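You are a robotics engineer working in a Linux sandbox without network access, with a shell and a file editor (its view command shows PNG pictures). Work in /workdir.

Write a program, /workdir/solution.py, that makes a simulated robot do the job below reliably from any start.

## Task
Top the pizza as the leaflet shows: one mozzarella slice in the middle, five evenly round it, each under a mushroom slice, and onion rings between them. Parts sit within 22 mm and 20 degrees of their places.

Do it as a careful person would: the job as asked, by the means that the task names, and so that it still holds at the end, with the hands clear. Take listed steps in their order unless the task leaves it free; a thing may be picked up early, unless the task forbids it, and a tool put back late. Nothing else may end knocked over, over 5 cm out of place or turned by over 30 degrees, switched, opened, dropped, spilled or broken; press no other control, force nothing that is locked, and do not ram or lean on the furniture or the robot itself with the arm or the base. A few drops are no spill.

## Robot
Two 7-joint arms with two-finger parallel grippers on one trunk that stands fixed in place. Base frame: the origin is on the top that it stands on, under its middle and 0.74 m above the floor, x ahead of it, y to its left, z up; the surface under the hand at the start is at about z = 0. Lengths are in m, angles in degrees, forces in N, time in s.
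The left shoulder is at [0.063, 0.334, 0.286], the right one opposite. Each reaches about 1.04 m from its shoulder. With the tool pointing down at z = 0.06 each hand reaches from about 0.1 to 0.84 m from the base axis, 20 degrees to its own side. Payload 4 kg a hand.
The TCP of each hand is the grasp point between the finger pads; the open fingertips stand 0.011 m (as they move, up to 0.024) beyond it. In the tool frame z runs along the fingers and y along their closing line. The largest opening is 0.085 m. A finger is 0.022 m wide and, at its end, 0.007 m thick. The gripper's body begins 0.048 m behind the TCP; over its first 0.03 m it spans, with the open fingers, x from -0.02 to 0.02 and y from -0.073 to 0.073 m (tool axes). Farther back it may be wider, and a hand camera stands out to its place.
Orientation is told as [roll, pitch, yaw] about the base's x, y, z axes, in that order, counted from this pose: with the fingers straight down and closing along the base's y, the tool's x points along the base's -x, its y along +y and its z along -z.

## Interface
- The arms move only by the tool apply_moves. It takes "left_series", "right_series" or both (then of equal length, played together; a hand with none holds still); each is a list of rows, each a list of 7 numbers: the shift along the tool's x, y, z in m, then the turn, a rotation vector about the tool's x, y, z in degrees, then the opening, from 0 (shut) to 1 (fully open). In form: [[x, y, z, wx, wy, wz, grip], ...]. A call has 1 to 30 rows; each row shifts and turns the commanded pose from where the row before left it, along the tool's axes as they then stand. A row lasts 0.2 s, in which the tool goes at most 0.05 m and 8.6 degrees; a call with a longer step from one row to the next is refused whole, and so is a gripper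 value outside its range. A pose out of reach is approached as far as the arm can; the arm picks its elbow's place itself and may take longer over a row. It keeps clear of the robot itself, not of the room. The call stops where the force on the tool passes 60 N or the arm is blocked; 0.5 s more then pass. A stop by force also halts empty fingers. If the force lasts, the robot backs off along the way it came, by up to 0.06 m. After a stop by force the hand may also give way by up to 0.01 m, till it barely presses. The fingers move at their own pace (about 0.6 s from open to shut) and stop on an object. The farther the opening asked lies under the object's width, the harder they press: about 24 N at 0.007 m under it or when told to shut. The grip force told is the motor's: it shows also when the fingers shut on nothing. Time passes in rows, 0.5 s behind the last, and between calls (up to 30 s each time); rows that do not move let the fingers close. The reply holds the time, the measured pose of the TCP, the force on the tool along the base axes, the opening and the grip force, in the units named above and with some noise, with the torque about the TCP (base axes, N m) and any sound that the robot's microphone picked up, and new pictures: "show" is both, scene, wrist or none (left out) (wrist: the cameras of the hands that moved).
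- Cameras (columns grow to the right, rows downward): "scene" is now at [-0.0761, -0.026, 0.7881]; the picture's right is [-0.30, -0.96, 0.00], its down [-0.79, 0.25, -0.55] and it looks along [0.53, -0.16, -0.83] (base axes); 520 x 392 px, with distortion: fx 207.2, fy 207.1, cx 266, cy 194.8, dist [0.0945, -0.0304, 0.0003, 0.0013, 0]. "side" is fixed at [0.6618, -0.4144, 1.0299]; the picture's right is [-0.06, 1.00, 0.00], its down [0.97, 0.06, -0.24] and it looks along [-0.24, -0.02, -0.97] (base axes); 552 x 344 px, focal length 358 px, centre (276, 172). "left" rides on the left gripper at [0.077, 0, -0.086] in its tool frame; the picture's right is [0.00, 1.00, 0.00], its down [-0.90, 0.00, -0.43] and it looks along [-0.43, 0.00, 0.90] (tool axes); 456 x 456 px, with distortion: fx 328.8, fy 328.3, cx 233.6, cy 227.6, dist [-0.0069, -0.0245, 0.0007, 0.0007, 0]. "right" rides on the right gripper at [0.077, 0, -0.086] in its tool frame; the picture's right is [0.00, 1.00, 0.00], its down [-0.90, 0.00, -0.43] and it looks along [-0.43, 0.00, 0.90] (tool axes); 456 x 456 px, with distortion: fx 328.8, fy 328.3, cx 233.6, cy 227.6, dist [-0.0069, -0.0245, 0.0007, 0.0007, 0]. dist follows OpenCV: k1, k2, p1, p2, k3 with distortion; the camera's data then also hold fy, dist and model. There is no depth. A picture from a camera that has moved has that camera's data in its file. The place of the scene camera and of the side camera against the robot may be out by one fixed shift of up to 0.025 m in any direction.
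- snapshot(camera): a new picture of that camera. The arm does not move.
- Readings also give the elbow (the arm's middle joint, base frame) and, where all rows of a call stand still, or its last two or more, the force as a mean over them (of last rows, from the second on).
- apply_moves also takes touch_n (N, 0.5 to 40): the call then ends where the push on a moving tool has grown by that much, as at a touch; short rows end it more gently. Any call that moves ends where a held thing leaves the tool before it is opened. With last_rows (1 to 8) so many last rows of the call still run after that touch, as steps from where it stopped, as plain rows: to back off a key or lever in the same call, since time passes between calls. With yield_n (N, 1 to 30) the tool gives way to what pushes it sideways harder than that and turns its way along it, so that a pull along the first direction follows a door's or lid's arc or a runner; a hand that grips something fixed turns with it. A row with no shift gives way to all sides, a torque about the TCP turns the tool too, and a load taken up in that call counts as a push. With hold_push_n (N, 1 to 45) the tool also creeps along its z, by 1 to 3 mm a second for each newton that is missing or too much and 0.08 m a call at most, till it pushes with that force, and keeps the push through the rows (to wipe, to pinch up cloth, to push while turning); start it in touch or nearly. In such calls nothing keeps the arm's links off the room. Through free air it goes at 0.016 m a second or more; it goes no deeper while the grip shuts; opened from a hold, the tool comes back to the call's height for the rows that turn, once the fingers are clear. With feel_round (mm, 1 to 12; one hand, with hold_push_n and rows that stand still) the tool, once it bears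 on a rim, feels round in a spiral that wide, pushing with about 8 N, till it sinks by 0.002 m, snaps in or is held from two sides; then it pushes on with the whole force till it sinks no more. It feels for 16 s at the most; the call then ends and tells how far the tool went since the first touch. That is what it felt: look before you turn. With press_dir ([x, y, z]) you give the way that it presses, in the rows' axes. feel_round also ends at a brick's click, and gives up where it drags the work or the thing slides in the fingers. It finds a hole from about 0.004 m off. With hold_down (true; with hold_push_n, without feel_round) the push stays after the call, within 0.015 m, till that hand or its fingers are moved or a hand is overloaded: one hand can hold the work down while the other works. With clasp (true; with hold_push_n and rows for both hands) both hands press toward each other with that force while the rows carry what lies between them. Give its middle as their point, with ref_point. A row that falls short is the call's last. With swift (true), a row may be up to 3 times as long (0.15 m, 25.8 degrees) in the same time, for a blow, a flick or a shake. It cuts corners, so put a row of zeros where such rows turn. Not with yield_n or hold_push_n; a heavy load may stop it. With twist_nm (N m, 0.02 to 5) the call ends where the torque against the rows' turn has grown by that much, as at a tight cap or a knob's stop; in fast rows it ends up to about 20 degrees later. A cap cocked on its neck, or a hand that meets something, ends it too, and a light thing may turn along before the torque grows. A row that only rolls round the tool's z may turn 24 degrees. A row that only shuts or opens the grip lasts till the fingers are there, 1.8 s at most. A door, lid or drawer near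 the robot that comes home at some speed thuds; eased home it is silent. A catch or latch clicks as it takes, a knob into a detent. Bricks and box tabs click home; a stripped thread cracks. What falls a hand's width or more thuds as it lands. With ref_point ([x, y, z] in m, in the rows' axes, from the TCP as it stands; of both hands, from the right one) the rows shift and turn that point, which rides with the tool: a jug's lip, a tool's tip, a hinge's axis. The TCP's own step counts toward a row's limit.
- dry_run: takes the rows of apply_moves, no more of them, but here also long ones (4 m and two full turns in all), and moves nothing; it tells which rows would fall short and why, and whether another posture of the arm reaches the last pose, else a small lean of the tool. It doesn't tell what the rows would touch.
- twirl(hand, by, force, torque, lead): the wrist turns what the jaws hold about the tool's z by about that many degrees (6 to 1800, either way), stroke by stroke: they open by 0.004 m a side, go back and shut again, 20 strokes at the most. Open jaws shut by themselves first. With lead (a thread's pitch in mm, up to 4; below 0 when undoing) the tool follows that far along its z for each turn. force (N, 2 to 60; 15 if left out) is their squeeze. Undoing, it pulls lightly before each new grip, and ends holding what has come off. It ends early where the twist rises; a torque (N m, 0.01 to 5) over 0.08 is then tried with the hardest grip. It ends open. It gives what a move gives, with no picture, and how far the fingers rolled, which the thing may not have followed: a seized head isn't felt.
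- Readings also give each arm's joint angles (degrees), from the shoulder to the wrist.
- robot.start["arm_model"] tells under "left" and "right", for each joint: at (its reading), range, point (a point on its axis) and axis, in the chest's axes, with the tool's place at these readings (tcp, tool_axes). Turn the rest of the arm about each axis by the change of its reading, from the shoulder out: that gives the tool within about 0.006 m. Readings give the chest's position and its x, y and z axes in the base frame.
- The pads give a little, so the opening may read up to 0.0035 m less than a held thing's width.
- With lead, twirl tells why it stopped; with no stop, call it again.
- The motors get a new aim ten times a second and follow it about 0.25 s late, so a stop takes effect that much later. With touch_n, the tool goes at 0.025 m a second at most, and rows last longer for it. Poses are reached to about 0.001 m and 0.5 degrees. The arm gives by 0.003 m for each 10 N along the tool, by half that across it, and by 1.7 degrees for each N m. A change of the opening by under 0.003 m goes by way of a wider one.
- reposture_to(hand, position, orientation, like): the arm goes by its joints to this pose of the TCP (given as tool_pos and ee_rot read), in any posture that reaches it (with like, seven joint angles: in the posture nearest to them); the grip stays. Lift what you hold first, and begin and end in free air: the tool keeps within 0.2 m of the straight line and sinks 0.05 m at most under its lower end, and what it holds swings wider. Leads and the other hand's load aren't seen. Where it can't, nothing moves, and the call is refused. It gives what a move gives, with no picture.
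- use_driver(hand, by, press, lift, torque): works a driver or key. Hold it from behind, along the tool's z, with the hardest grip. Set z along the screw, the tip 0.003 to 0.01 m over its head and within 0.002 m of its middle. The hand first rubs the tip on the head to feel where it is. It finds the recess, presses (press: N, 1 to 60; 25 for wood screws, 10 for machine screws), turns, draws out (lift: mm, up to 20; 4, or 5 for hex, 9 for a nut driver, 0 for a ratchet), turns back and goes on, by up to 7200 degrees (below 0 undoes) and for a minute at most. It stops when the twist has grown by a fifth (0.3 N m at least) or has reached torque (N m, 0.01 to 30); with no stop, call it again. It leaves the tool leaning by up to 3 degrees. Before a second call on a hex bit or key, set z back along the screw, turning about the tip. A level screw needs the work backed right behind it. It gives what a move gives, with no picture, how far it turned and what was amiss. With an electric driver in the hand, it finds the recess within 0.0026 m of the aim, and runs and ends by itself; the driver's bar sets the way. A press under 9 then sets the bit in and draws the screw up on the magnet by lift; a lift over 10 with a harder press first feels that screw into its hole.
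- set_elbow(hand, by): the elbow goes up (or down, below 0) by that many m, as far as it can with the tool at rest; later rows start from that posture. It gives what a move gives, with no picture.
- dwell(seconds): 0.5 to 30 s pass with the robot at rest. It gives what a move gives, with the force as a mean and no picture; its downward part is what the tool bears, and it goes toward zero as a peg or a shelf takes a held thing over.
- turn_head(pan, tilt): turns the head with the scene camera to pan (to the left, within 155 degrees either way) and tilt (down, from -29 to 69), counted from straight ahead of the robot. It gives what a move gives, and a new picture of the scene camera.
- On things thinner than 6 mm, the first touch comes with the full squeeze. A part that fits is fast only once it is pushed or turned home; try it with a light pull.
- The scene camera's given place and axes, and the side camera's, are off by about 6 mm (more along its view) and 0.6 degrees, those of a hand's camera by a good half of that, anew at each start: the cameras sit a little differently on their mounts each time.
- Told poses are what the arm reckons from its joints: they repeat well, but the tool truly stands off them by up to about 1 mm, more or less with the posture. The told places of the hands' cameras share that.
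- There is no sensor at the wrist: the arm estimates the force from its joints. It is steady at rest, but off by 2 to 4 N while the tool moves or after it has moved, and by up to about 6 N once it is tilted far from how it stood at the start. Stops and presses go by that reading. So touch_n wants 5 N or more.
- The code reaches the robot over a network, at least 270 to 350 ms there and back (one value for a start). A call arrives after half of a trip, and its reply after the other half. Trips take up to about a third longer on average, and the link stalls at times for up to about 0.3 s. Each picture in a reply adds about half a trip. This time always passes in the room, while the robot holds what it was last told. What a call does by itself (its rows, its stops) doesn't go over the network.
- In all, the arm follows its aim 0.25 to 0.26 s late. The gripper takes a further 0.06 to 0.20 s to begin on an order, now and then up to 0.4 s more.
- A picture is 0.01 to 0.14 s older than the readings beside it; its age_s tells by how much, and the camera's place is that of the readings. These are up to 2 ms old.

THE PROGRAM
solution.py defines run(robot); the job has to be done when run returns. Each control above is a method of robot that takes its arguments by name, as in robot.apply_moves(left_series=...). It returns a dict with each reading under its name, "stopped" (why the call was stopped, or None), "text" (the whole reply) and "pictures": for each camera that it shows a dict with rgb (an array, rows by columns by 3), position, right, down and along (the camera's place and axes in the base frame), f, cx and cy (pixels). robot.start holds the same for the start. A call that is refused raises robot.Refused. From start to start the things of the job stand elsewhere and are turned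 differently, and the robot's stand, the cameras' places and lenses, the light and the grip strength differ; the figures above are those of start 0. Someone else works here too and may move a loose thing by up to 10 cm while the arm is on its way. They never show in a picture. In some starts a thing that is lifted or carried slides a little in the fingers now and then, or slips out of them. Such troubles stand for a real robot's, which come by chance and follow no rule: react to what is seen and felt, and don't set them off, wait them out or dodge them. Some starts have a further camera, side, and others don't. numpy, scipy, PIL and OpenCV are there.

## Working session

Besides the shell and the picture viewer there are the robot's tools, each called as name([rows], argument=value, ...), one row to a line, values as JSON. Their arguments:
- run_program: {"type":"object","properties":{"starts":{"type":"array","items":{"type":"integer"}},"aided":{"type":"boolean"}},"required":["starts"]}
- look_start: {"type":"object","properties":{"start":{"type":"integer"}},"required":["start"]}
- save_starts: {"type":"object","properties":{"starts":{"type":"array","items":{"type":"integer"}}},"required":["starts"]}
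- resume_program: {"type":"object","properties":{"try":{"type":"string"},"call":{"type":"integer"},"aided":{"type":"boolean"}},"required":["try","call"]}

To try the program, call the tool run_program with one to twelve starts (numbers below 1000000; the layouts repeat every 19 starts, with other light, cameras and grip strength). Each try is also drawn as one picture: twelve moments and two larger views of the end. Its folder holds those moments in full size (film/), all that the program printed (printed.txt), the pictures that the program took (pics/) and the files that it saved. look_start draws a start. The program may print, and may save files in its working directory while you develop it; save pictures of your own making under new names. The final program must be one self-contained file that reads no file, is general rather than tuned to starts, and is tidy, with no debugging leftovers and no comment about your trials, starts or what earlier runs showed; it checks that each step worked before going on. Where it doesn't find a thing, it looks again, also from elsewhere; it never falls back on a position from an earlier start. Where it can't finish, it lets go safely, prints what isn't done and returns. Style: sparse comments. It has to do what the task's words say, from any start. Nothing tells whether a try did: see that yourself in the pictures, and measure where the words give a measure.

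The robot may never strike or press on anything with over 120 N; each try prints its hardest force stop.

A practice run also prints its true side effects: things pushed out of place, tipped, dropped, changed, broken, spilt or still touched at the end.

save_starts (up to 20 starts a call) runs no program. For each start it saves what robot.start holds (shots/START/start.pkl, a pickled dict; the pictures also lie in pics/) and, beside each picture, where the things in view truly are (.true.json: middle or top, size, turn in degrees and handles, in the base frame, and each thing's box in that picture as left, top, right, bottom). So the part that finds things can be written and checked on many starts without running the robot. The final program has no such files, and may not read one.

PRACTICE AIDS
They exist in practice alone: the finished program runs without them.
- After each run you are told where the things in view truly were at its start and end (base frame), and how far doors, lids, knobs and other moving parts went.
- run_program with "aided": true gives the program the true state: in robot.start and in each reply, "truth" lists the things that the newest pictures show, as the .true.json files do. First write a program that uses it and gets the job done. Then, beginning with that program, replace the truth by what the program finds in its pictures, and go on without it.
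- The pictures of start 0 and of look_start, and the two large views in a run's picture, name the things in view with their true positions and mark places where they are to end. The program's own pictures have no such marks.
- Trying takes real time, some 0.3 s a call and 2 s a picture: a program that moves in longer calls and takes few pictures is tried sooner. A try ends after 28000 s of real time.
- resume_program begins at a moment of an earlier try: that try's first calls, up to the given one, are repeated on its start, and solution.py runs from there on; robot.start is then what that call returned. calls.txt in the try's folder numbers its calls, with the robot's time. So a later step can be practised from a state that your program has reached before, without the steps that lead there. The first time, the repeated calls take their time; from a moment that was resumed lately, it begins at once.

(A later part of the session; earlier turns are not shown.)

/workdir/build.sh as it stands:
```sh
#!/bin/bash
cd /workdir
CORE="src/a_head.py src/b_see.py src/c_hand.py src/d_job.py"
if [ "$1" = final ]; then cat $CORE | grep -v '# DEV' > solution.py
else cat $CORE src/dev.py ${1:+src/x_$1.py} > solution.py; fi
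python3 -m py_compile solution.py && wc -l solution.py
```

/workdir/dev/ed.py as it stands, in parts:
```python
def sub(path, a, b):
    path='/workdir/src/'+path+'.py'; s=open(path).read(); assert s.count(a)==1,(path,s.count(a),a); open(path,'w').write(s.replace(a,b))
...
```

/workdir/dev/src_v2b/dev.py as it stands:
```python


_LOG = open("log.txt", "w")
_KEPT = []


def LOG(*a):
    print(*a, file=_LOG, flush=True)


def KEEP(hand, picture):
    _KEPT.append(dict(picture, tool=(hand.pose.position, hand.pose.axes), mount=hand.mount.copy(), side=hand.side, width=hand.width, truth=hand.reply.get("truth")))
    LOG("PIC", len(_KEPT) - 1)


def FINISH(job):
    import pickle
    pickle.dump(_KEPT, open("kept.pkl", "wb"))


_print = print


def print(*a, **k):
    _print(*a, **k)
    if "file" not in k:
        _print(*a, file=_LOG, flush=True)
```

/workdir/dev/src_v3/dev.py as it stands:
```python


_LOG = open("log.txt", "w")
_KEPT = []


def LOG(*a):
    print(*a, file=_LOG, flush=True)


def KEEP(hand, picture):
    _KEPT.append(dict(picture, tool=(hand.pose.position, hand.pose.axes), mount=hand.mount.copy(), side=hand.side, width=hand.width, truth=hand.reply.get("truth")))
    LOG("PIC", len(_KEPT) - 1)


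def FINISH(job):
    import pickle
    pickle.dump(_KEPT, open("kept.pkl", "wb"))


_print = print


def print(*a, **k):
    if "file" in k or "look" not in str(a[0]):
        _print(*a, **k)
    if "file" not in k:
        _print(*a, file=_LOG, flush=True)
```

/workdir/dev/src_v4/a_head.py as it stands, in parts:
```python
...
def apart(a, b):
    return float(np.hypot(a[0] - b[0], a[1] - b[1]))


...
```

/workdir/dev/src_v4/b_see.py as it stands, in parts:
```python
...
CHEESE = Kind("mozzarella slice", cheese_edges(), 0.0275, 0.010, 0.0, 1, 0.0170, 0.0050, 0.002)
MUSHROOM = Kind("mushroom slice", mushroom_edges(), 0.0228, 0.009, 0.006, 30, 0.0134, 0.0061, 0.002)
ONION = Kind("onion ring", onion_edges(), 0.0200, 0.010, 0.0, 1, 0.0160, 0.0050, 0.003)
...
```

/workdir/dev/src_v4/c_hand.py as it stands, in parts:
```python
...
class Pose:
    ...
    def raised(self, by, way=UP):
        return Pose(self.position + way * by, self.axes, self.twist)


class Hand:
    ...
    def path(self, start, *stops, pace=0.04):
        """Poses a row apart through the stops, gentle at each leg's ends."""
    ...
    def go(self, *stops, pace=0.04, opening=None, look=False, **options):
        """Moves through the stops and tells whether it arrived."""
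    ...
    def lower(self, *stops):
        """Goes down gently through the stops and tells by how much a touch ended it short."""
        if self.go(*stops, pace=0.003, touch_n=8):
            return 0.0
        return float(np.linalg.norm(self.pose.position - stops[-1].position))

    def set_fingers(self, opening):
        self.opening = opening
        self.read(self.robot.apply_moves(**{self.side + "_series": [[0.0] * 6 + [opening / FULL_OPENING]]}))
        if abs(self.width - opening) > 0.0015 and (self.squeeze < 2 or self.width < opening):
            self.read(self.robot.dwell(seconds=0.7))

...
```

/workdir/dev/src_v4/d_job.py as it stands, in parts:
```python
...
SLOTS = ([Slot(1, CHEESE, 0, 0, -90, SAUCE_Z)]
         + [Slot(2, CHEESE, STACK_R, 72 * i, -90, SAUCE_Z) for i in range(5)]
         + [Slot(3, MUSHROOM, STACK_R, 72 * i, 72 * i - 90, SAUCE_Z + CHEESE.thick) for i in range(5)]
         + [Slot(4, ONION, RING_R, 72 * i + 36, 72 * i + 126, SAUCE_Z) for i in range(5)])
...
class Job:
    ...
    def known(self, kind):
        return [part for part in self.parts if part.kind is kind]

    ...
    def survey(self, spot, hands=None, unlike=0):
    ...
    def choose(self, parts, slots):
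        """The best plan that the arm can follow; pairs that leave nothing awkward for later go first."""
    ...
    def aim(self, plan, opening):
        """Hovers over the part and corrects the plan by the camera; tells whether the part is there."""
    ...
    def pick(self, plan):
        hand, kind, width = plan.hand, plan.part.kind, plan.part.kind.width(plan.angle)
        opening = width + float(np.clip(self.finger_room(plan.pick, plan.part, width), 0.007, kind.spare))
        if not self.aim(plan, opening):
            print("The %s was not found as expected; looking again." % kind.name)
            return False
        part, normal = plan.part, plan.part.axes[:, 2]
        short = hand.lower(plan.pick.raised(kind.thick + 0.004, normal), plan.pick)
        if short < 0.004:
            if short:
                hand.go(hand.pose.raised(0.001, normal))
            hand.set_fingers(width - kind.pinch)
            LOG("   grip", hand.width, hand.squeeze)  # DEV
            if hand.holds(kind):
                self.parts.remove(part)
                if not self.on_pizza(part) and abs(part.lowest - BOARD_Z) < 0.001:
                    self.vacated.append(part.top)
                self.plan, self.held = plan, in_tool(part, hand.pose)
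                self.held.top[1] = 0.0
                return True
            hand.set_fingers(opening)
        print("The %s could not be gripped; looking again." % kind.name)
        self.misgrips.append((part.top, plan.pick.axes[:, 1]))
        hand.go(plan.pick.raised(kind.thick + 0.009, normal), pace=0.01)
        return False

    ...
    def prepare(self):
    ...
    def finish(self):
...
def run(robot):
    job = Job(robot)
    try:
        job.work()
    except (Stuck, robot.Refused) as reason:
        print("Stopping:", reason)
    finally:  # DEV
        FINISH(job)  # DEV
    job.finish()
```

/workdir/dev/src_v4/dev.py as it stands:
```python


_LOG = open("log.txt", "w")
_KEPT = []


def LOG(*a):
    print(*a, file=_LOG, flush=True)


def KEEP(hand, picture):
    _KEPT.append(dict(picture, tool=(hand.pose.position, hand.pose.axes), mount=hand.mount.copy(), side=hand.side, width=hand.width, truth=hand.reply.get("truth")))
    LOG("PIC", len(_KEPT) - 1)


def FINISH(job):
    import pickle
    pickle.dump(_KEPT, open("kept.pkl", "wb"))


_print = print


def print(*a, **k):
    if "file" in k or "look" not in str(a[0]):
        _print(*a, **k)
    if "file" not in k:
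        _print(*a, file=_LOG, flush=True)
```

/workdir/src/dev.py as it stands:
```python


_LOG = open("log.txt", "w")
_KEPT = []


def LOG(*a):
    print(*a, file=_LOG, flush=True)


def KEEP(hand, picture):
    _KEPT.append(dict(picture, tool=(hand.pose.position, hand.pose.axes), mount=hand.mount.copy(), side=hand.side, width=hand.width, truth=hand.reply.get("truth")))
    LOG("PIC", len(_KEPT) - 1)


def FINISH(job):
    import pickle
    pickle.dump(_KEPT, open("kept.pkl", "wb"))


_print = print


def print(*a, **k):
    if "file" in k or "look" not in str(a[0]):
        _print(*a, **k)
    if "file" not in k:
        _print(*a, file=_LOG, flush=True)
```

resume_program(try="018_start23", call=25)

```text
start 23: the program ran to its end; ended at 1408 s after 902 calls; force stops 0; side effects: none; picture: runs/027_start23/film.png
truly, at the start (base frame, m): pizza base middle [0.417, -0.247, 0.008], turned -45.0 degrees; mozzarella slice middle [0.117, -0.116, 0.017], turned 159.0 degrees; mozzarella slice middle [0.183, -0.174, 0.017], turned -134.0 degrees; mozzarella slice middle [0.177, -0.048, 0.017], turned -67.0 degrees; mozzarella slice middle [0.243, -0.106, 0.017], turned 0.0 degrees; mozzarella slice middle [0.236, 0.019, 0.017], turned 67.0 degrees; mozzarella slice middle [0.302, -0.039, 0.017], turned 134.0 degrees; mushroom slice middle [0.491, -0.473, 0.017], turned 155.0 degrees; mushroom slice middle [0.538, -0.521, 0.017], turned -138.0 degrees; mushroom slice middle [0.586, -0.57, 0.017], turned -71.0 degrees; mushroom slice middle [0.542, -0.423, 0.017], turned -4.0 degrees; mushroom slice middle [0.59, -0.471, 0.017], turned 63.0 degrees; onion ring middle [0.593, -0.372, 0.017], turned 155.0 degrees; onion ring middle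 [0.641, -0.42, 0.017], turned -138.0 degrees; onion ring middle [0.689, -0.468, 0.017], turned -71.0 degrees; onion ring middle [0.643, -0.321, 0.017], turned -4.0 degrees
truly, at the end (base frame, m): pizza base middle [0.417, -0.247, 0.008], turned -45.0 degrees; mozzarella slice middle [0.117, -0.116, 0.017], turned 159.0 degrees; mozzarella slice middle [0.183, -0.174, 0.017], turned -134.0 degrees; mozzarella slice middle [0.177, -0.048, 0.017], turned -67.0 degrees; mozzarella slice middle [0.239, -0.111, 0.017], turned -6.0 degrees; mozzarella slice middle [0.236, 0.019, 0.017], turned 67.0 degrees; mozzarella slice middle [0.302, -0.039, 0.017], turned 134.0 degrees; mushroom slice middle [0.491, -0.473, 0.017], turned 155.0 degrees; mushroom slice middle [0.538, -0.521, 0.017], turned -138.0 degrees; mushroom slice middle [0.586, -0.57, 0.017], turned -71.0 degrees; mushroom slice middle [0.542, -0.423, 0.017], turned -4.0 degrees; mushroom slice middle [0.59, -0.471, 0.017], turned 63.0 degrees; onion ring middle [0.593, -0.372, 0.017], turned 155.0 degrees; onion ring middle [0.641, -0.42, 0.017], turned -138.0 degrees; onion ring middle [0.689, -0.468, 0.017], turned -71.0 degrees; onion ring middle [0.643, -0.321, 0.017], turned -4.0 degrees
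('A', 0.064) 53.8/6 53.8/10 53.8/10 53.1/9 53.1/9 53.1/9 53.1/10 53.1/9 52.8/10 52.8/10 52.8/9 52.8/10 52.8/10 52.8/9 52.8/10 52.8/10 52.8/10 52.8/9 52.8/10 52.8/10 52.8/10 52.8/10 52.8/10 52.8/10 52.8/10
('A', 0.0685) 53.8/9 53.8/10 53.1/11 53.1/10 53.1/9 53.1/9 53.1/9 53.1/6 52.8/9 52.8/10 52.8/10 52.8/10 52.8/8 52.8/10 52.8/10 52.8/9 53.1/5 52.8/10 52.8/10 52.8/8 52.8/10 52.8/9 52.8/10 52.8/8 52.8/8
('A', 0.074) 53.8/9 53.1/10 53.1/10 53.1/10 53.1/10 53.1/8 53.1/9 52.8/10 52.8/10 52.8/10 52.8/10 52.8/10 52.8/10 52.8/9 52.8/9 52.8/9 52.8/10 52.8/8 52.8/10 52.8/9 52.8/10 52.8/10 52.8/10 52.8/11 52.8/10
('B', 0.064) 53.8/9 53.8/9 53.1/10 53.1/10 53.1/10 53.1/10 53.1/10 53.1/9 52.8/10 52.8/10 52.8/14 52.8/10 52.8/8 52.8/9 52.8/11 52.8/8 52.8/10 52.8/10 52.8/10 52.8/8 52.8/10 52.8/10 52.8/10 52.8/11 52.8/10
('B', 0.0685) 53.8/10 53.1/10 53.1/10 53.1/9 53.1/10 53.1/9 53.1/10 53.1/10 52.8/8 52.8/8 52.8/10 52.8/8 52.8/14 52.8/8 52.8/9 52.8/15 52.8/10 52.8/9 52.8/10 52.8/10 52.8/8 52.8/10 52.8/10 52.8/10 52.8/11
('B', 0.074) 53.8/9 53.8/9 53.1/9 53.1/9 53.1/9 53.1/10 53.1/9 52.8/10 52.8/9 52.8/10 52.8/10 52.8/10 52.8/10 52.8/10 52.8/9 52.8/10 52.8/9 52.8/10 52.8/10 52.8/10 52.8/10 52.8/10 52.8/10 52.8/10 52.8/10
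('C', 0.064) 53.8/9 53.8/10 53.1/10 53.1/11 53.1/10 53.1/11 53.1/10 53.1/9 52.8/15 52.8/8 52.8/10 52.8/10 52.8/10 52.8/9 52.8/11 52.8/14 52.8/8 52.8/15 52.8/14 52.8/10 52.8/11 52.8/10 52.8/11 52.8/15 52.8/10
('C', 0.0685) 53.8/9 53.1/11 53.1/9 53.1/10 53.1/10 53.1/10 53.1/10 52.8/10 52.8/10 52.8/10 52.8/10 52.8/10 52.8/10 52.8/10 52.8/10 52.8/9 52.8/10 52.8/9 52.8/10 52.8/10 52.8/8 52.8/9 52.8/10 52.8/10 52.8/10
('C', 0.074) 53.8/11 53.1/10 53.1/10 53.1/10 53.1/9 53.1/10 53.1/10 52.8/8 52.8/10 52.8/9 52.8/10 52.8/9 52.8/10 52.8/10 52.8/10 52.8/10 52.8/9 52.8/10 52.8/10 52.8/10 52.8/10 52.8/10 52.8/10 52.8/8 52.8/10
('D', 0.064) 53.8/9 53.1/10 53.1/10 53.1/10 53.1/10 53.1/10 53.1/9 53.1/10 52.8/10 52.8/15 52.8/8 53.1/7 52.8/9 52.8/10 53.1/6 52.8/8 52.8/15 52.8/15 52.8/8 52.8/10 52.8/10 53.1/6 53.1/6 52.8/14 52.8/10
('D', 0.0685) 53.8/9 53.1/10 53.1/10 53.1/10 53.1/10 53.1/10 53.1/10 52.8/10 52.8/10 52.8/11 52.8/10 52.8/10 52.8/10 52.8/9 52.8/10 52.8/10 52.8/10 52.8/10 52.8/10 52.8/10 52.8/8 52.8/10 52.8/8 52.8/10 52.8/9
('D', 0.074) 53.8/10 53.1/10 53.1/9 53.1/11 53.1/11 53.1/10 53.1/10 52.8/7 52.8/10 52.8/9 52.8/10 52.8/8 52.8/10 52.8/9 52.8/10 52.8/9 52.8/10 52.8/10 52.8/10 52.8/15 52.8/10 52.8/14 52.8/10 52.8/10 52.8/10
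```

```bash
cd /workdir && cat > src/x_grips.py <<'E'


VARIANTS = [(64, None), (59, None), (54, 64), (50, 54), (54, 59)]


def run(robot):
    rng = np.random.default_rng()
    job = Job(robot)
    job.prepare()
    job.survey(job.boards[MUSHROOM])
    job.survey(job.boards[MUSHROOM])
    slots = [s for s in SLOTS if s.step == 3]
    done = []
    for first, second in VARIANTS:
        job.survey(job.boards[MUSHROOM])
        part = [p for p in sorted(job.known(MUSHROOM), key=lambda p: p.top[0]) if all(apart(p.top, q) > 0.025 for q in done)][0]
        plan = job.choose([part], slots)
        hand, out = plan.hand, []
        for i in range(80):
            if i % 10 == 0:
                if not job.aim(plan, 0.06) or hand.lower(plan.pick) > 0.002:
                    out.append((0, 0, 0))
                    break
            hand.set_fingers(0.070)
            side = plan.pick.raised(rng.uniform(-0.0006, 0.0006), plan.pick.axes[:, 1])
            hand.go(side.raised(0.004), side, opening=first / 1000)
            if second:
                hand.set_fingers(second / 1000)
            t = hand.reply["clock"]
            hand.set_fingers(0.0395)
            out.append((1000 * hand.width, hand.squeeze, hand.reply["clock"] - t))
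            bad = out[-1][0] < 40.9 or out[-1][1] > 17
            if bad or i % 10 == 9:
                hand.set_fingers(0.06)
                hand.go(plan.pick.raised(0.02), pace=0.01)
            if bad:
                break
        done.append(plan.part.top)
        LOG("SWEEP", first, second, "n", len(out), " ".join("%.1f/%.0f" % x[:2] if abs(x[0] - out[0][0]) > 0.1 or abs(x[1] - out[0][1]) > 1.6 or x is out[0] else "." for x in out))
E
./build.sh grips
```

```text
1461 solution.py
```

run_program(starts=[23])

```text
start 23: the program ran to its end; ended at 1373 s after 828 calls; force stops 0; side effects: topping mushroom1 broken; topping mushroom3 broken; picture: runs/028_start23/film.png
truly, at the start (base frame, m): pizza base middle [0.417, -0.247, 0.008], turned -45.0 degrees; mozzarella slice middle [0.117, -0.116, 0.017], turned 159.0 degrees; mozzarella slice middle [0.183, -0.174, 0.017], turned -134.0 degrees; mozzarella slice middle [0.177, -0.048, 0.017], turned -67.0 degrees; mozzarella slice middle [0.243, -0.106, 0.017], turned 0.0 degrees; mozzarella slice middle [0.236, 0.019, 0.017], turned 67.0 degrees; mozzarella slice middle [0.302, -0.039, 0.017], turned 134.0 degrees; mushroom slice middle [0.491, -0.473, 0.017], turned 155.0 degrees; mushroom slice middle [0.538, -0.521, 0.017], turned -138.0 degrees; mushroom slice middle [0.586, -0.57, 0.017], turned -71.0 degrees; mushroom slice middle [0.542, -0.423, 0.017], turned -4.0 degrees; mushroom slice middle [0.59, -0.471, 0.017], turned 63.0 degrees; onion ring middle [0.593, -0.372, 0.017], turned 155.0 degrees; onion ring middle [0.641, -0.42, 0.017], turned -138.0 degrees; onion ring middle [0.689, -0.468, 0.017], turned -71.0 degrees; onion ring middle [0.643, -0.321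, 0.017], turned -4.0 degrees
truly, at the end (base frame, m): pizza base middle [0.417, -0.247, 0.008], turned -45.0 degrees; mozzarella slice middle [0.117, -0.116, 0.017], turned 159.0 degrees; mozzarella slice middle [0.183, -0.174, 0.017], turned -134.0 degrees; mozzarella slice middle [0.177, -0.048, 0.017], turned -67.0 degrees; mozzarella slice middle [0.243, -0.106, 0.017], turned 0.0 degrees; mozzarella slice middle [0.236, 0.019, 0.017], turned 67.0 degrees; mozzarella slice middle [0.302, -0.039, 0.017], turned 134.0 degrees; mushroom slice middle [0.491, -0.473, 0.017], turned 155.0 degrees; mushroom slice middle [0.539, -0.521, 0.017], turned -138.0 degrees; mushroom slice middle [0.587, -0.57, 0.017], turned -71.0 degrees; mushroom slice middle [0.541, -0.421, 0.017], turned -4.0 degrees; mushroom slice middle [0.594, -0.469, 0.017], turned 62.0 degrees; onion ring middle [0.593, -0.372, 0.017], turned 155.0 degrees; onion ring middle [0.641, -0.42, 0.017], turned -138.0 degrees; onion ring middle [0.689, -0.468, 0.017], turned -71.0 degrees; onion ring middle [0.644, -0.321, 0.017], turned -4.0 degrees
```

```bash
cd /workdir && for r in runs/028*; do echo $r; grep SWEEP $r/log.txt | cut -c7-; done
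```

```text
runs/028_start23
64 None n 2 41.6/7 40.6/15
59 None n 7 41.6/9 . . . 41.3/10 . 40.6/12
54 64 n 80 41.6/10 . . . 41.9/10 . . . . . . . . . . . . . . . . . . . . . . . . . . . . . . . . . . . . . . . . . . . . . . . . . . . . . . . . . . . . . . . . . . . . . . . . . . .
50 54 n 7 41.6/10 . . . . . 39.7/0
54 59 n 80 41.6/10 . . . . . . . . . . . . . . . . . . . . . . . . . . . . . . . . . . . . . . . . . . . . . . . . . . . . . . . . . . . . . . . . . . . . . . . . . . . . . . .
```

```bash
cd /workdir && sed -i 's/^VARIANTS = .*/VARIANTS = [(52.6, 59.6), (56.6, 63.6), (52.6, 58.6), (54.6, 61.6), (56.6, 62.6)]/; s/for i in range(80)/for i in range(60)/' src/x_grips.py && ./build.sh grips
```

```text
1461 solution.py
```

run_program(starts=[23])

```text
start 23: the program ran to its end; ended at 2070 s after 1285 calls; force stops 0; side effects: none; picture: runs/029_start23/film.png
truly, at the start (base frame, m): pizza base middle [0.417, -0.247, 0.008], turned -45.0 degrees; mozzarella slice middle [0.117, -0.116, 0.017], turned 159.0 degrees; mozzarella slice middle [0.183, -0.174, 0.017], turned -134.0 degrees; mozzarella slice middle [0.177, -0.048, 0.017], turned -67.0 degrees; mozzarella slice middle [0.243, -0.106, 0.017], turned 0.0 degrees; mozzarella slice middle [0.236, 0.019, 0.017], turned 67.0 degrees; mozzarella slice middle [0.302, -0.039, 0.017], turned 134.0 degrees; mushroom slice middle [0.491, -0.473, 0.017], turned 155.0 degrees; mushroom slice middle [0.538, -0.521, 0.017], turned -138.0 degrees; mushroom slice middle [0.586, -0.57, 0.017], turned -71.0 degrees; mushroom slice middle [0.542, -0.423, 0.017], turned -4.0 degrees; mushroom slice middle [0.59, -0.471, 0.017], turned 63.0 degrees; onion ring middle [0.593,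 -0.372, 0.017], turned 155.0 degrees; onion ring middle [0.641, -0.42, 0.017], turned -138.0 degrees; onion ring middle [0.689, -0.468, 0.017], turned -71.0 degrees; onion ring middle [0.643, -0.321, 0.017], turned -4.0 degrees
truly, at the end (base frame, m): pizza base middle [0.417, -0.247, 0.008], turned -45.0 degrees; mozzarella slice middle [0.117, -0.116, 0.017], turned 159.0 degrees; mozzarella slice middle [0.183, -0.174, 0.017], turned -134.0 degrees; mozzarella slice middle [0.177, -0.048, 0.017], turned -67.0 degrees; mozzarella slice middle [0.243, -0.106, 0.017], turned 0.0 degrees; mozzarella slice middle [0.236, 0.019, 0.017], turned 67.0 degrees; mozzarella slice middle [0.302, -0.039, 0.017], turned 134.0 degrees; mushroom slice middle [0.488, -0.473, 0.017], turned 155.0 degrees; mushroom slice middle [0.543, -0.522, 0.017], turned -137.0 degrees; mushroom slice middle [0.587, -0.566, 0.017], turned -71.0 degrees; mushroom slice middle [0.54, -0.422, 0.017], turned -3.0 degrees; mushroom slice middle [0.593, -0.469, 0.017], turned 63.0 degrees; onion ring middle [0.593, -0.372, 0.017], turned 155.0 degrees; onion ring middle [0.641, -0.42, 0.017], turned -138.0 degrees; onion ring middle [0.689, -0.468, 0.017], turned -71.0 degrees; onion ring middle [0.644, -0.321, 0.017], turned -4.0 degrees
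```

```bash
cd /workdir && for r in runs/029*; do echo $r; grep SWEEP $r/log.txt | cut -c7-; done
```

```text
runs/029_start23
52.6 59.6 n 60 41.6/10 . . . . . . . . . . . . . . . . . . . . . . . . . . . . . . . . . . . . . . . . . . . . . . . . . . . . . . . . . . .
56.6 63.6 n 60 41.6/11 . . . . . . . . . . . . . . . . . . . . . . . . . . . . . . . . . . . . . . . . . . . . . . . . . . . . . . . . . . .
52.6 58.6 n 60 41.6/11 . . . . . 41.6/9 . . . 41.6/8 . 41.3/12 41.6/9 41.3/10 41.6/8 41.6/8 41.6/8 41.6/7 41.6/8 41.6/8 41.6/8 41.6/7 41.6/7 41.6/8 41.6/8 41.6/8 41.6/8 41.6/7 41.6/8 41.6/8 41.6/7 41.6/7 41.6/8 41.6/7 41.6/7 41.6/7 41.6/7 41.6/8 41.6/7 41.6/8 41.6/8 41.6/7 41.6/8 41.6/8 41.6/7 41.6/8 41.6/8 41.6/7 41.6/8 41.6/8 41.6/8 41.6/8 41.6/7 41.6/7 41.6/8 41.6/8 41.6/8 41.6/8 41.6/8
54.6 61.6 n 60 41.6/10 . . . . . . . . . . . . . . . . . . . . . . . . . . . . . . . . . . . . . . . . . . . . . . . . . . . . . . . . . . .
56.6 62.6 n 37 41.6/12 41.6/9 . 41.6/10 41.6/9 41.6/9 41.6/9 . 41.6/9 41.6/8 41.6/10 41.3/13 41.6/9 41.6/8 41.6/10 41.6/9 41.6/8 . 41.3/13 41.6/9 . 41.6/8 41.3/10 41.6/9 41.6/9 41.6/9 41.6/10 41.6/9 41.6/8 41.6/7 41.6/8 41.6/7 41.6/8 41.6/7 41.3/10 41.3/11 40.6/13
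```

```bash
cd /workdir && cat dev/ed.py && python3 - <<'E'
import sys; sys.path.insert(0,'dev')
from ed import *
sub('d_job', """            hand.set_fingers(width - kind.pinch)
""", """            if kind is MUSHROOM:  # fingers that shut straight after opening touch most gently
                hand.set_fingers(opening + 0.007)
            hand.set_fingers(width - kind.pinch)
""")
sub('b_see', "0.006, 30, 0.0134, 0.0061, 0.002)", "0.006, 30, 0.0110, 0.0061, 0.002)")
E
grep -n "0.0110\|touch most" src/*.py; ./build.sh
```

```text
def sub(path, a, b):
    path='/workdir/src/'+path+'.py'; s=open(path).read(); assert s.count(a)==1,(path,s.count(a),a); open(path,'w').write(s.replace(a,b))
def between(path, a, b, new):
    path='/workdir/src/'+path+'.py'; s=open(path).read(); i=s.index(a); j=s.index(b,i); open(path,'w').write(s[:i]+new+s[j:])
src/b_see.py:51:MUSHROOM = Kind("mushroom slice", mushroom_edges(), 0.0228, 0.009, 0.006, 30, 0.0110, 0.0061, 0.002)
src/d_job.py:568:            if kind is MUSHROOM:  # fingers that shut straight after opening touch most gently
1424 solution.py
```

```bash
cd /workdir && ls runs/018_start23/pics | tail -5; ls runs/018_start23/film; cat dev/check.py; python3 - <<'E'
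import sys; sys.path.insert(0,'dev')
from ed import *
sub('d_job', """    finally:  # DEV
        FINISH(job)  # DEV
    job.finish()""", """    finally:
        FINISH(job)  # DEV
        job.finish()""")
E
./build.sh
```

```text
353_right.png
356_right.json
356_right.png
360_right.json
360_right.png
00_0s.png
01_25s.png
02_70s.png
03_99s.png
04_132s.png
05_192s.png
06_240s.png
07_335s.png
08_424s.png
09_529s.png
10_728s.png
11_769s.png
"""check.py RUN... : end state from the last truth of an aided run"""
import sys,os,glob; sys.path.insert(0,'/workdir/dev')
from load import *
def judge(T):
    P=[t for t in T if 'pizza' in t['name']][0]; c=np.array(P['centre']); ph=P['yaw']+90; out=[]; ok=True
    for kind in S.KINDS:
        e=[];y=[];tl=[]; slots=[s for s in S.SLOTS if s.kind is kind]; used=set()
        for t in T:
            if t['name']!=kind.name: continue
            s=min(slots,key=lambda s:S.apart(c+s.radius*S.unit(ph+s.angle),t['centre'])); used.add(s)
            e.append(S.apart(c+s.radius*S.unit(ph+s.angle),t['centre'])*1000); y.append(abs(S.wrap(t['yaw']-ph-s.yaw))); tl.append(max(t.get('tilt',0),0))
            if abs(t['centre'][2]-s.support-kind.thick/2)>.004: ok=False; out.append('Z!')
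        if not e: out.append(kind.name[:4]+' none'); ok=False; continue
        ok&=max(e)<22 and len(used)>=(4 if kind is S.ONION else len(slots)) and max(tl)<20 and (kind is not S.MUSHROOM or max(y)<20)
        out.append('%s %d: %.0fmm%s tilt %.0f'%(kind.name[:4],len(used),max(e),'' if kind is S.ONION else ' yaw %.0f'%max(y),max(tl)))
    return ('OK  ' if ok else 'BAD ')+' | '.join(out)
if __name__=='__main__':
    for a in sys.argv[1:]:
        for r in sorted(glob.glob('/workdir/runs/'+a+'*')):
            try: k=kept(os.path.basename(r))[-1]
            except Exception as e: print(r,e); continue
            print(os.path.basename(r),judge(k['truth'] if isinstance(k['truth'],list) else k['truth']['things']))
1424 solution.py
```

run_program(starts=[21,24,25,26,27,28,29,30], aided=true)

```text
start 21: the program ran to its end; ended at 498 s after 213 calls; force stops 0; side effects: none; picture: runs/030_start21/film.png
truly, at the start (base frame, m): pizza base middle [0.365, 0.029, 0.008], turned -89.0 degrees; mozzarella slice middle [0.253, 0.335, 0.017], turned 110.0 degrees; mozzarella slice middle [0.254, 0.247, 0.017], turned 177.0 degrees; mozzarella slice middle [0.343, 0.336, 0.017], turned -116.0 degrees; mozzarella slice middle [0.344, 0.248, 0.017], turned -49.0 degrees; mozzarella slice middle [0.433, 0.337, 0.017], turned 18.0 degrees; mozzarella slice middle [0.434, 0.249, 0.017], turned 85.0 degrees; mushroom slice middle [0.264, -0.18, 0.017], turned 110.0 degrees; mushroom slice middle [0.264, -0.248, 0.017], turned 177.0 degrees; mushroom slice middle [0.263, -0.316, 0.017], turned -116.0 degrees; mushroom slice middle [0.335, -0.181, 0.017], turned -49.0 degrees; mushroom slice middle [0.336, -0.249, 0.017], turned 18.0 degrees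; onion ring middle [0.408, -0.181, 0.017], turned 110.0 degrees; onion ring middle [0.407, -0.249, 0.017], turned 177.0 degrees; onion ring middle [0.407, -0.317, 0.017], turned -116.0 degrees; onion ring middle [0.48, -0.181, 0.017], turned -49.0 degrees
truly, at the end (base frame, m): pizza base middle [0.365, 0.029, 0.008], turned -89.0 degrees; mozzarella slice middle [0.44, 0.03, 0.015], turned -93.0 degrees; mozzarella slice middle [0.302, 0.074, 0.015], turned -94.0 degrees; mozzarella slice middle [0.387, 0.1, 0.015], turned -94.0 degrees; mozzarella slice middle [0.365, 0.029, 0.015], turned -94.0 degrees; mozzarella slice middle [0.388, -0.043, 0.015], turned -92.0 degrees; mozzarella slice middle [0.304, -0.016, 0.015], turned -106.0 degrees; mushroom slice middle [0.303, -0.016, 0.024], turned 127.0 degrees; mushroom slice middle [0.389, -0.044, 0.024], turned -162.0 degrees; mushroom slice middle [0.439, 0.028, 0.024], turned -90.0 degrees; mushroom slice middle [0.388, 0.1, 0.024], turned -18.0 degrees; mushroom slice middle [0.304, 0.072, 0.024], turned 54.0 degrees; onion ring middle [0.336, -0.064, 0.015], turned 123.0 degrees; onion ring middle [0.441, 0.084, 0.015], turned -161.0 degrees; onion ring middle [0.267, 0.03, 0.015], turned -54.0 degrees; onion ring middle [0.441, -0.029, 0.015], turned -41.0 degrees
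The pizza is topped.

start 24: the program ran to its end; ended at 559 s after 230 calls; force stops 0; side effects: none; picture: runs/030_start24/film.png
truly, at the start (base frame, m): pizza base middle [0.443, -0.231, 0.008], turned -46.0 degrees; mozzarella slice middle [0.147, -0.066, 0.017], turned 157.0 degrees; mozzarella slice middle [0.212, -0.125, 0.017], turned -136.0 degrees; mozzarella slice middle [0.208, 0.001, 0.017], turned -69.0 degrees; mozzarella slice middle [0.272, -0.059, 0.017], turned -2.0 degrees; mozzarella slice middle [0.269, 0.067, 0.017], turned 65.0 degrees; mozzarella slice middle [0.333, 0.007, 0.017], turned 132.0 degrees; mushroom slice middle [0.526, -0.438, 0.017], turned 155.0 degrees; mushroom slice middle [0.574, -0.486, 0.017], turned -138.0 degrees; mushroom slice middle [0.622, -0.535, 0.017], turned -71.0 degrees; mushroom slice middle [0.577, -0.388, 0.017], turned -4.0 degrees; mushroom slice middle [0.626, -0.436, 0.017], turned 63.0 degrees; onion ring middle [0.628, -0.337, 0.017], turned 155.0 degrees; onion ring middle [0.676, -0.385, 0.017], turned -138.0 degrees; onion ring middle [0.724, -0.433, 0.017], turned -71.0 degrees; onion ring middle [0.679, -0.286, 0.017], turned -4.0 degrees
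truly, at the end (base frame, m): pizza base middle [0.443, -0.231, 0.008], turned -46.0 degrees; mozzarella slice middle [0.43, -0.304, 0.015], turned -45.0 degrees; mozzarella slice middle [0.41, -0.163, 0.015], turned -47.0 degrees; mozzarella slice middle [0.497, -0.18, 0.015], turned -45.0 degrees; mozzarella slice middle [0.44, -0.229, 0.015], turned -45.0 degrees; mozzarella slice middle [0.368, -0.24, 0.015], turned -43.0 degrees; mozzarella slice middle [0.509, -0.266, 0.015], turned -43.0 degrees; mushroom slice middle [0.431, -0.305, 0.024], turned 170.0 degrees; mushroom slice middle [0.509, -0.267, 0.024], turned -118.0 degrees; mushroom slice middle [0.497, -0.18, 0.024], turned -46.0 degrees; mushroom slice middle [0.41, -0.164, 0.024], turned 27.0 degrees; mushroom slice middle [0.369, -0.243, 0.024], turned 98.0 degrees; onion ring middle [0.46, -0.138, 0.015], turned 170.0 degrees; onion ring middle [0.374, -0.298, 0.015], turned -154.0 degrees; onion ring middle [0.486, -0.318, 0.015], turned -62.0 degrees; onion ring middle [0.538, -0.218, 0.015], turned 2.0 degrees
The pizza is topped.

start 25: the program ran to its end; ended at 550 s after 226 calls; force stops 0; side effects: none; picture: runs/030_start25/film.png
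truly, at the start (base frame, m): pizza base middle [0.354, 0.031, 0.008], turned -93.0 degrees; mozzarella slice middle [0.258, 0.354, 0.017], turned 108.0 degrees; mozzarella slice middle [0.256, 0.266, 0.017], turned 175.0 degrees; mozzarella slice middle [0.348, 0.352, 0.017], turned -118.0 degrees; mozzarella slice middle [0.346, 0.264, 0.017], turned -51.0 degrees; mozzarella slice middle [0.438, 0.349, 0.017], turned 16.0 degrees; mozzarella slice middle [0.435, 0.261, 0.017], turned 83.0 degrees; mushroom slice middle [0.265, -0.19, 0.017], turned 109.0 degrees; mushroom slice middle [0.263, -0.258, 0.017], turned 176.0 degrees; mushroom slice middle [0.261, -0.326, 0.017], turned -117.0 degrees; mushroom slice middle [0.336, -0.193, 0.017], turned -50.0 degrees; mushroom slice middle [0.335, -0.261, 0.017], turned 17.0 degrees; onion ring middle [0.409, -0.194, 0.017], turned 109.0 degrees; onion ring middle [0.407, -0.262, 0.017], turned 176.0 degrees; onion ring middle [0.405, -0.33, 0.017], turned -117.0 degrees; onion ring middle [0.481, -0.196, 0.017], turned -50.0 degrees
truly, at the end (base frame, m): pizza base middle [0.354, 0.031, 0.008], turned -93.0 degrees; mozzarella slice middle [0.292, -0.01, 0.015], turned -96.0 degrees; mozzarella slice middle [0.376, 0.105, 0.015], turned -91.0 degrees; mozzarella slice middle [0.43, 0.032, 0.015], turned -86.0 degrees; mozzarella slice middle [0.353, 0.033, 0.015], turned -93.0 degrees; mozzarella slice middle [0.292, 0.076, 0.015], turned -85.0 degrees; mozzarella slice middle [0.377, -0.04, 0.015], turned -93.0 degrees; mushroom slice middle [0.291, -0.011, 0.024], turned 126.0 degrees; mushroom slice middle [0.378, -0.041, 0.024], turned -162.0 degrees; mushroom slice middle [0.429, 0.032, 0.024], turned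 -90.0 degrees; mushroom slice middle [0.376, 0.103, 0.024], turned -18.0 degrees; mushroom slice middle [0.294, 0.075, 0.024], turned 54.0 degrees; onion ring middle [0.258, 0.032, 0.015], turned 155.0 degrees; onion ring middle [0.324, 0.123, 0.015], turned -160.0 degrees; onion ring middle [0.431, -0.025, 0.015], turned -82.0 degrees; onion ring middle [0.431, 0.087, 0.015], turned 18.0 degrees
The pizza is topped.

start 26: the program ran to its end; ended at 522 s after 220 calls; force stops 0; side effects: none; picture: runs/030_start26/film.png
truly, at the start (base frame, m): pizza base middle [0.341, 0.032, 0.008], turned -90.0 degrees; mozzarella slice middle [0.257, 0.349, 0.017], turned 115.0 degrees; mozzarella slice middle [0.264, 0.261, 0.017], turned -178.0 degrees; mozzarella slice middle [0.347, 0.356, 0.017], turned -111.0 degrees; mozzarella slice middle [0.354, 0.268, 0.017], turned -44.0 degrees; mozzarella slice middle [0.437, 0.364, 0.017], turned 23.0 degrees; mozzarella slice middle [0.444, 0.276, 0.017], turned 90.0 degrees; mushroom slice middle [0.262, -0.182, 0.017], turned 110.0 degrees; mushroom slice middle [0.262, -0.25, 0.017], turned 177.0 degrees; mushroom slice middle [0.262, -0.318, 0.017], turned -116.0 degrees; mushroom slice middle [0.334, -0.182, 0.017], turned -49.0 degrees; mushroom slice middle [0.334, -0.25, 0.017], turned 18.0 degrees; onion ring middle [0.406, -0.182, 0.017], turned 110.0 degrees; onion ring middle [0.406, -0.25, 0.017], turned 177.0 degrees; onion ring middle [0.406, -0.318, 0.017], turned -116.0 degrees; onion ring middle [0.478, -0.182, 0.017], turned -49.0 degrees
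truly, at the end (base frame, m): pizza base middle [0.341, 0.032, 0.008], turned -90.0 degrees; mozzarella slice middle [0.282, -0.012, 0.015], turned -94.0 degrees; mozzarella slice middle [0.364, 0.102, 0.015], turned -93.0 degrees; mozzarella slice middle [0.415, 0.031, 0.015], turned -94.0 degrees; mozzarella slice middle [0.341, 0.033, 0.015], turned -93.0 degrees; mozzarella slice middle [0.279, 0.077, 0.015], turned -93.0 degrees; mozzarella slice middle [0.362, -0.04, 0.015], turned -96.0 degrees; mushroom slice middle [0.279, -0.011, 0.024], turned 126.0 degrees; mushroom slice middle [0.364, -0.04, 0.024], turned -162.0 degrees; mushroom slice middle [0.415, 0.03, 0.024], turned -90.0 degrees; mushroom slice middle [0.362, 0.102, 0.024], turned -18.0 degrees; mushroom slice middle [0.281, 0.075, 0.024], turned 54.0 degrees; onion ring middle [0.419, 0.087, 0.015], turned 130.0 degrees; onion ring middle [0.312, 0.123, 0.015], turned -153.0 degrees; onion ring middle [0.245, 0.032, 0.015], turned -54.0 degrees; onion ring middle [0.417, -0.027, 0.015], turned -43.0 degrees
The pizza is topped.

start 27: the program ran to its end; ended at 470 s after 203 calls; force stops 0; side effects: none; picture: runs/030_start27/film.png
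truly, at the start (base frame, m): pizza base middle [0.354, 0.032, 0.008], turned -88.0 degrees; mozzarella slice middle [0.27, 0.352, 0.017], turned 107.0 degrees; mozzarella slice middle [0.264, 0.264, 0.017], turned 174.0 degrees; mozzarella slice middle [0.36, 0.346, 0.017], turned -119.0 degrees; mozzarella slice middle [0.354, 0.258, 0.017], turned -52.0 degrees; mozzarella slice middle [0.449, 0.341, 0.017], turned 15.0 degrees; mozzarella slice middle [0.444, 0.253, 0.017], turned 82.0 degrees; mushroom slice middle [0.262, -0.182, 0.017], turned 110.0 degrees; mushroom slice middle [0.262, -0.25, 0.017], turned 177.0 degrees; mushroom slice middle [0.262, -0.318, 0.017], turned -116.0 degrees; mushroom slice middle [0.334, -0.182, 0.017], turned -49.0 degrees; mushroom slice middle [0.334, -0.25, 0.017], turned 18.0 degrees; onion ring middle [0.406, -0.182, 0.017], turned 110.0 degrees; onion ring middle [0.406, -0.25, 0.017], turned 177.0 degrees; onion ring middle [0.406, -0.318, 0.017], turned -116.0 degrees; onion ring middle [0.478, -0.182, 0.017], turned -49.0 degrees
truly, at the end (base frame, m): pizza base middle [0.354, 0.032, 0.008], turned -88.0 degrees; mozzarella slice middle [0.294, -0.01, 0.015], turned -95.0 degrees; mozzarella slice middle [0.376, 0.105, 0.015], turned -89.0 degrees; mozzarella slice middle [0.43, 0.032, 0.015], turned -86.0 degrees; mozzarella slice middle [0.352, 0.032, 0.015], turned -87.0 degrees; mozzarella slice middle [0.293, 0.076, 0.015], turned -85.0 degrees; mozzarella slice middle [0.376, -0.039, 0.015], turned -98.0 degrees; mushroom slice middle [0.292, -0.013, 0.024], turned 126.0 degrees; mushroom slice middle [0.376, -0.041, 0.024], turned -162.0 degrees; mushroom slice middle [0.429, 0.031, 0.024], turned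 -90.0 degrees; mushroom slice middle [0.376, 0.102, 0.024], turned -18.0 degrees; mushroom slice middle [0.293, 0.074, 0.024], turned 54.0 degrees; onion ring middle [0.432, 0.087, 0.015], turned 126.0 degrees; onion ring middle [0.324, -0.06, 0.015], turned -162.0 degrees; onion ring middle [0.259, 0.033, 0.015], turned -54.0 degrees; onion ring middle [0.431, -0.026, 0.015], turned -41.0 degrees
The pizza is topped.

start 28: the program ran to its end; ended at 475 s after 202 calls; force stops 0; side effects: none; picture: runs/030_start28/film.png
truly, at the start (base frame, m): pizza base middle [0.382, -0.283, 0.008], turned -45.0 degrees; mozzarella slice middle [0.094, -0.125, 0.017], turned 159.0 degrees; mozzarella slice middle [0.161, -0.182, 0.017], turned -134.0 degrees; mozzarella slice middle [0.152, -0.056, 0.017], turned -67.0 degrees; mozzarella slice middle [0.219, -0.113, 0.017], turned 0.0 degrees; mozzarella slice middle [0.211, 0.012, 0.017], turned 67.0 degrees; mozzarella slice middle [0.278, -0.045, 0.017], turned 134.0 degrees; mushroom slice middle [0.456, -0.509, 0.017], turned 155.0 degrees; mushroom slice middle [0.503, -0.557, 0.017], turned -138.0 degrees; mushroom slice middle [0.551, -0.605, 0.017], turned -71.0 degrees; mushroom slice middle [0.506, -0.459, 0.017], turned -4.0 degrees; mushroom slice middle [0.555, -0.507, 0.017], turned 63.0 degrees; onion ring middle [0.557, -0.407, 0.017], turned 155.0 degrees; onion ring middle [0.605, -0.455, 0.017], turned -138.0 degrees; onion ring middle [0.653, -0.503, 0.017], turned -71.0 degrees; onion ring middle [0.608, -0.356, 0.017], turned -4.0 degrees
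truly, at the end (base frame, m): pizza base middle [0.382, -0.283, 0.008], turned -45.0 degrees; mozzarella slice middle [0.37, -0.358, 0.015], turned -40.0 degrees; mozzarella slice middle [0.346, -0.217, 0.015], turned -50.0 degrees; mozzarella slice middle [0.435, -0.23, 0.015], turned -46.0 degrees; mozzarella slice middle [0.387, -0.284, 0.015], turned -41.0 degrees; mozzarella slice middle [0.309, -0.297, 0.015], turned -41.0 degrees; mozzarella slice middle [0.448, -0.317, 0.015], turned -49.0 degrees; mushroom slice middle [0.371, -0.357, 0.024], turned 172.0 degrees; mushroom slice middle [0.449, -0.316, 0.024], turned -116.0 degrees; mushroom slice middle [0.435, -0.23, 0.024], turned -45.0 degrees; mushroom slice middle [0.348, -0.216, 0.024], turned 27.0 degrees; mushroom slice middle [0.308, -0.296, 0.024], turned 99.0 degrees; onion ring middle [0.315, -0.352, 0.015], turned 142.0 degrees; onion ring middle [0.296, -0.241, 0.015], turned -84.0 degrees; onion ring middle [0.396, -0.188, 0.015], turned -36.0 degrees; onion ring middle [0.477, -0.268, 0.015], turned 5.0 degrees
The pizza is topped.

start 29: the program ran to its end; ended at 545 s after 242 calls; force stops 0; side effects: none; picture: runs/030_start29/film.png
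truly, at the start (base frame, m): pizza base middle [0.4, -0.176, 0.008], turned -45.0 degrees; mozzarella slice middle [0.127, -0.01, 0.017], turned 156.0 degrees; mozzarella slice middle [0.191, -0.071, 0.017], turned -137.0 degrees; mozzarella slice middle [0.19, 0.055, 0.017], turned -70.0 degrees; mozzarella slice middle [0.253, -0.006, 0.017], turned -3.0 degrees; mozzarella slice middle [0.252, 0.12, 0.017], turned 64.0 degrees; mozzarella slice middle [0.315, 0.059, 0.017], turned 131.0 degrees; mushroom slice middle [0.502, -0.415, 0.017], turned 157.0 degrees; mushroom slice middle [0.551, -0.462, 0.017], turned -136.0 degrees; mushroom slice middle [0.6, -0.509, 0.017], turned -69.0 degrees; mushroom slice middle [0.551, -0.363, 0.017], turned -2.0 degrees; mushroom slice middle [0.601, -0.41, 0.017], turned 65.0 degrees; onion ring middle [0.601, -0.311, 0.017], turned 157.0 degrees; onion ring middle [0.65, -0.358, 0.017], turned -136.0 degrees; onion ring middle [0.699, -0.404, 0.017], turned -69.0 degrees; onion ring middle [0.65, -0.258, 0.017], turned -2.0 degrees
truly, at the end (base frame, m): pizza base middle [0.4, -0.176, 0.008], turned -45.0 degrees; mozzarella slice middle [0.465, -0.209, 0.015], turned -46.0 degrees; mozzarella slice middle [0.451, -0.123, 0.015], turned -47.0 degrees; mozzarella slice middle [0.399, -0.174, 0.015], turned -45.0 degrees; mozzarella slice middle [0.366, -0.109, 0.015], turned -42.0 degrees; mozzarella slice middle [0.388, -0.25, 0.015], turned -41.0 degrees; mozzarella slice middle [0.326, -0.187, 0.015], turned -43.0 degrees; mushroom slice middle [0.387, -0.25, 0.024], turned 170.0 degrees; mushroom slice middle [0.466, -0.21, 0.024], turned -120.0 degrees; mushroom slice middle [0.454, -0.123, 0.024], turned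 -46.0 degrees; mushroom slice middle [0.365, -0.11, 0.024], turned 27.0 degrees; mushroom slice middle [0.326, -0.188, 0.024], turned 98.0 degrees; onion ring middle [0.416, -0.081, 0.015], turned 171.0 degrees; onion ring middle [0.332, -0.243, 0.015], turned -153.0 degrees; onion ring middle [0.442, -0.261, 0.015], turned -51.0 degrees; onion ring middle [0.495, -0.162, 0.015], turned 7.0 degrees
The pizza is topped.

start 30: the program ran to its end; ended at 476 s after 203 calls; force stops 0; side effects: none; picture: runs/030_start30/film.png
truly, at the start (base frame, m): pizza base middle [0.43, -0.23, 0.008], turned -49.0 degrees; mozzarella slice middle [0.157, -0.056, 0.017], turned 159.0 degrees; mozzarella slice middle [0.223, -0.114, 0.017], turned -134.0 degrees; mozzarella slice middle [0.216, 0.012, 0.017], turned -67.0 degrees; mozzarella slice middle [0.282, -0.046, 0.017], turned 0.0 degrees; mozzarella slice middle [0.275, 0.08, 0.017], turned 67.0 degrees; mozzarella slice middle [0.342, 0.022, 0.017], turned 134.0 degrees; mushroom slice middle [0.532, -0.441, 0.017], turned 150.0 degrees; mushroom slice middle [0.575, -0.494, 0.017], turned -143.0 degrees; mushroom slice middle [0.618, -0.546, 0.017], turned -76.0 degrees; mushroom slice middle [0.587, -0.396, 0.017], turned -9.0 degrees; mushroom slice middle [0.631, -0.448, 0.017], turned 58.0 degrees; onion ring middle [0.642, -0.35, 0.017], turned 150.0 degrees; onion ring middle [0.686, -0.402, 0.017], turned -143.0 degrees; onion ring middle [0.729, -0.454, 0.017], turned -76.0 degrees; onion ring middle [0.697, -0.304, 0.017], turned -9.0 degrees
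truly, at the end (base frame, m): pizza base middle [0.43, -0.23, 0.008], turned -49.0 degrees; mozzarella slice middle [0.416, -0.302, 0.015], turned -48.0 degrees; mozzarella slice middle [0.396, -0.163, 0.015], turned -42.0 degrees; mozzarella slice middle [0.483, -0.176, 0.015], turned -40.0 degrees; mozzarella slice middle [0.426, -0.231, 0.015], turned -49.0 degrees; mozzarella slice middle [0.354, -0.241, 0.015], turned -44.0 degrees; mozzarella slice middle [0.496, -0.263, 0.015], turned -48.0 degrees; mushroom slice middle [0.416, -0.303, 0.024], turned 171.0 degrees; mushroom slice middle [0.497, -0.263, 0.024], turned -117.0 degrees; mushroom slice middle [0.483, -0.177, 0.024], turned -45.0 degrees; mushroom slice middle [0.397, -0.165, 0.024], turned 27.0 degrees; mushroom slice middle [0.355, -0.24, 0.024], turned 98.0 degrees; onion ring middle [0.345, -0.184, 0.015], turned -172.0 degrees; onion ring middle [0.362, -0.298, 0.015], turned -157.0 degrees; onion ring middle [0.472, -0.315, 0.015], turned -65.0 degrees; onion ring middle [0.526, -0.218, 0.015], turned 0.0 degrees
The pizza is topped.
```

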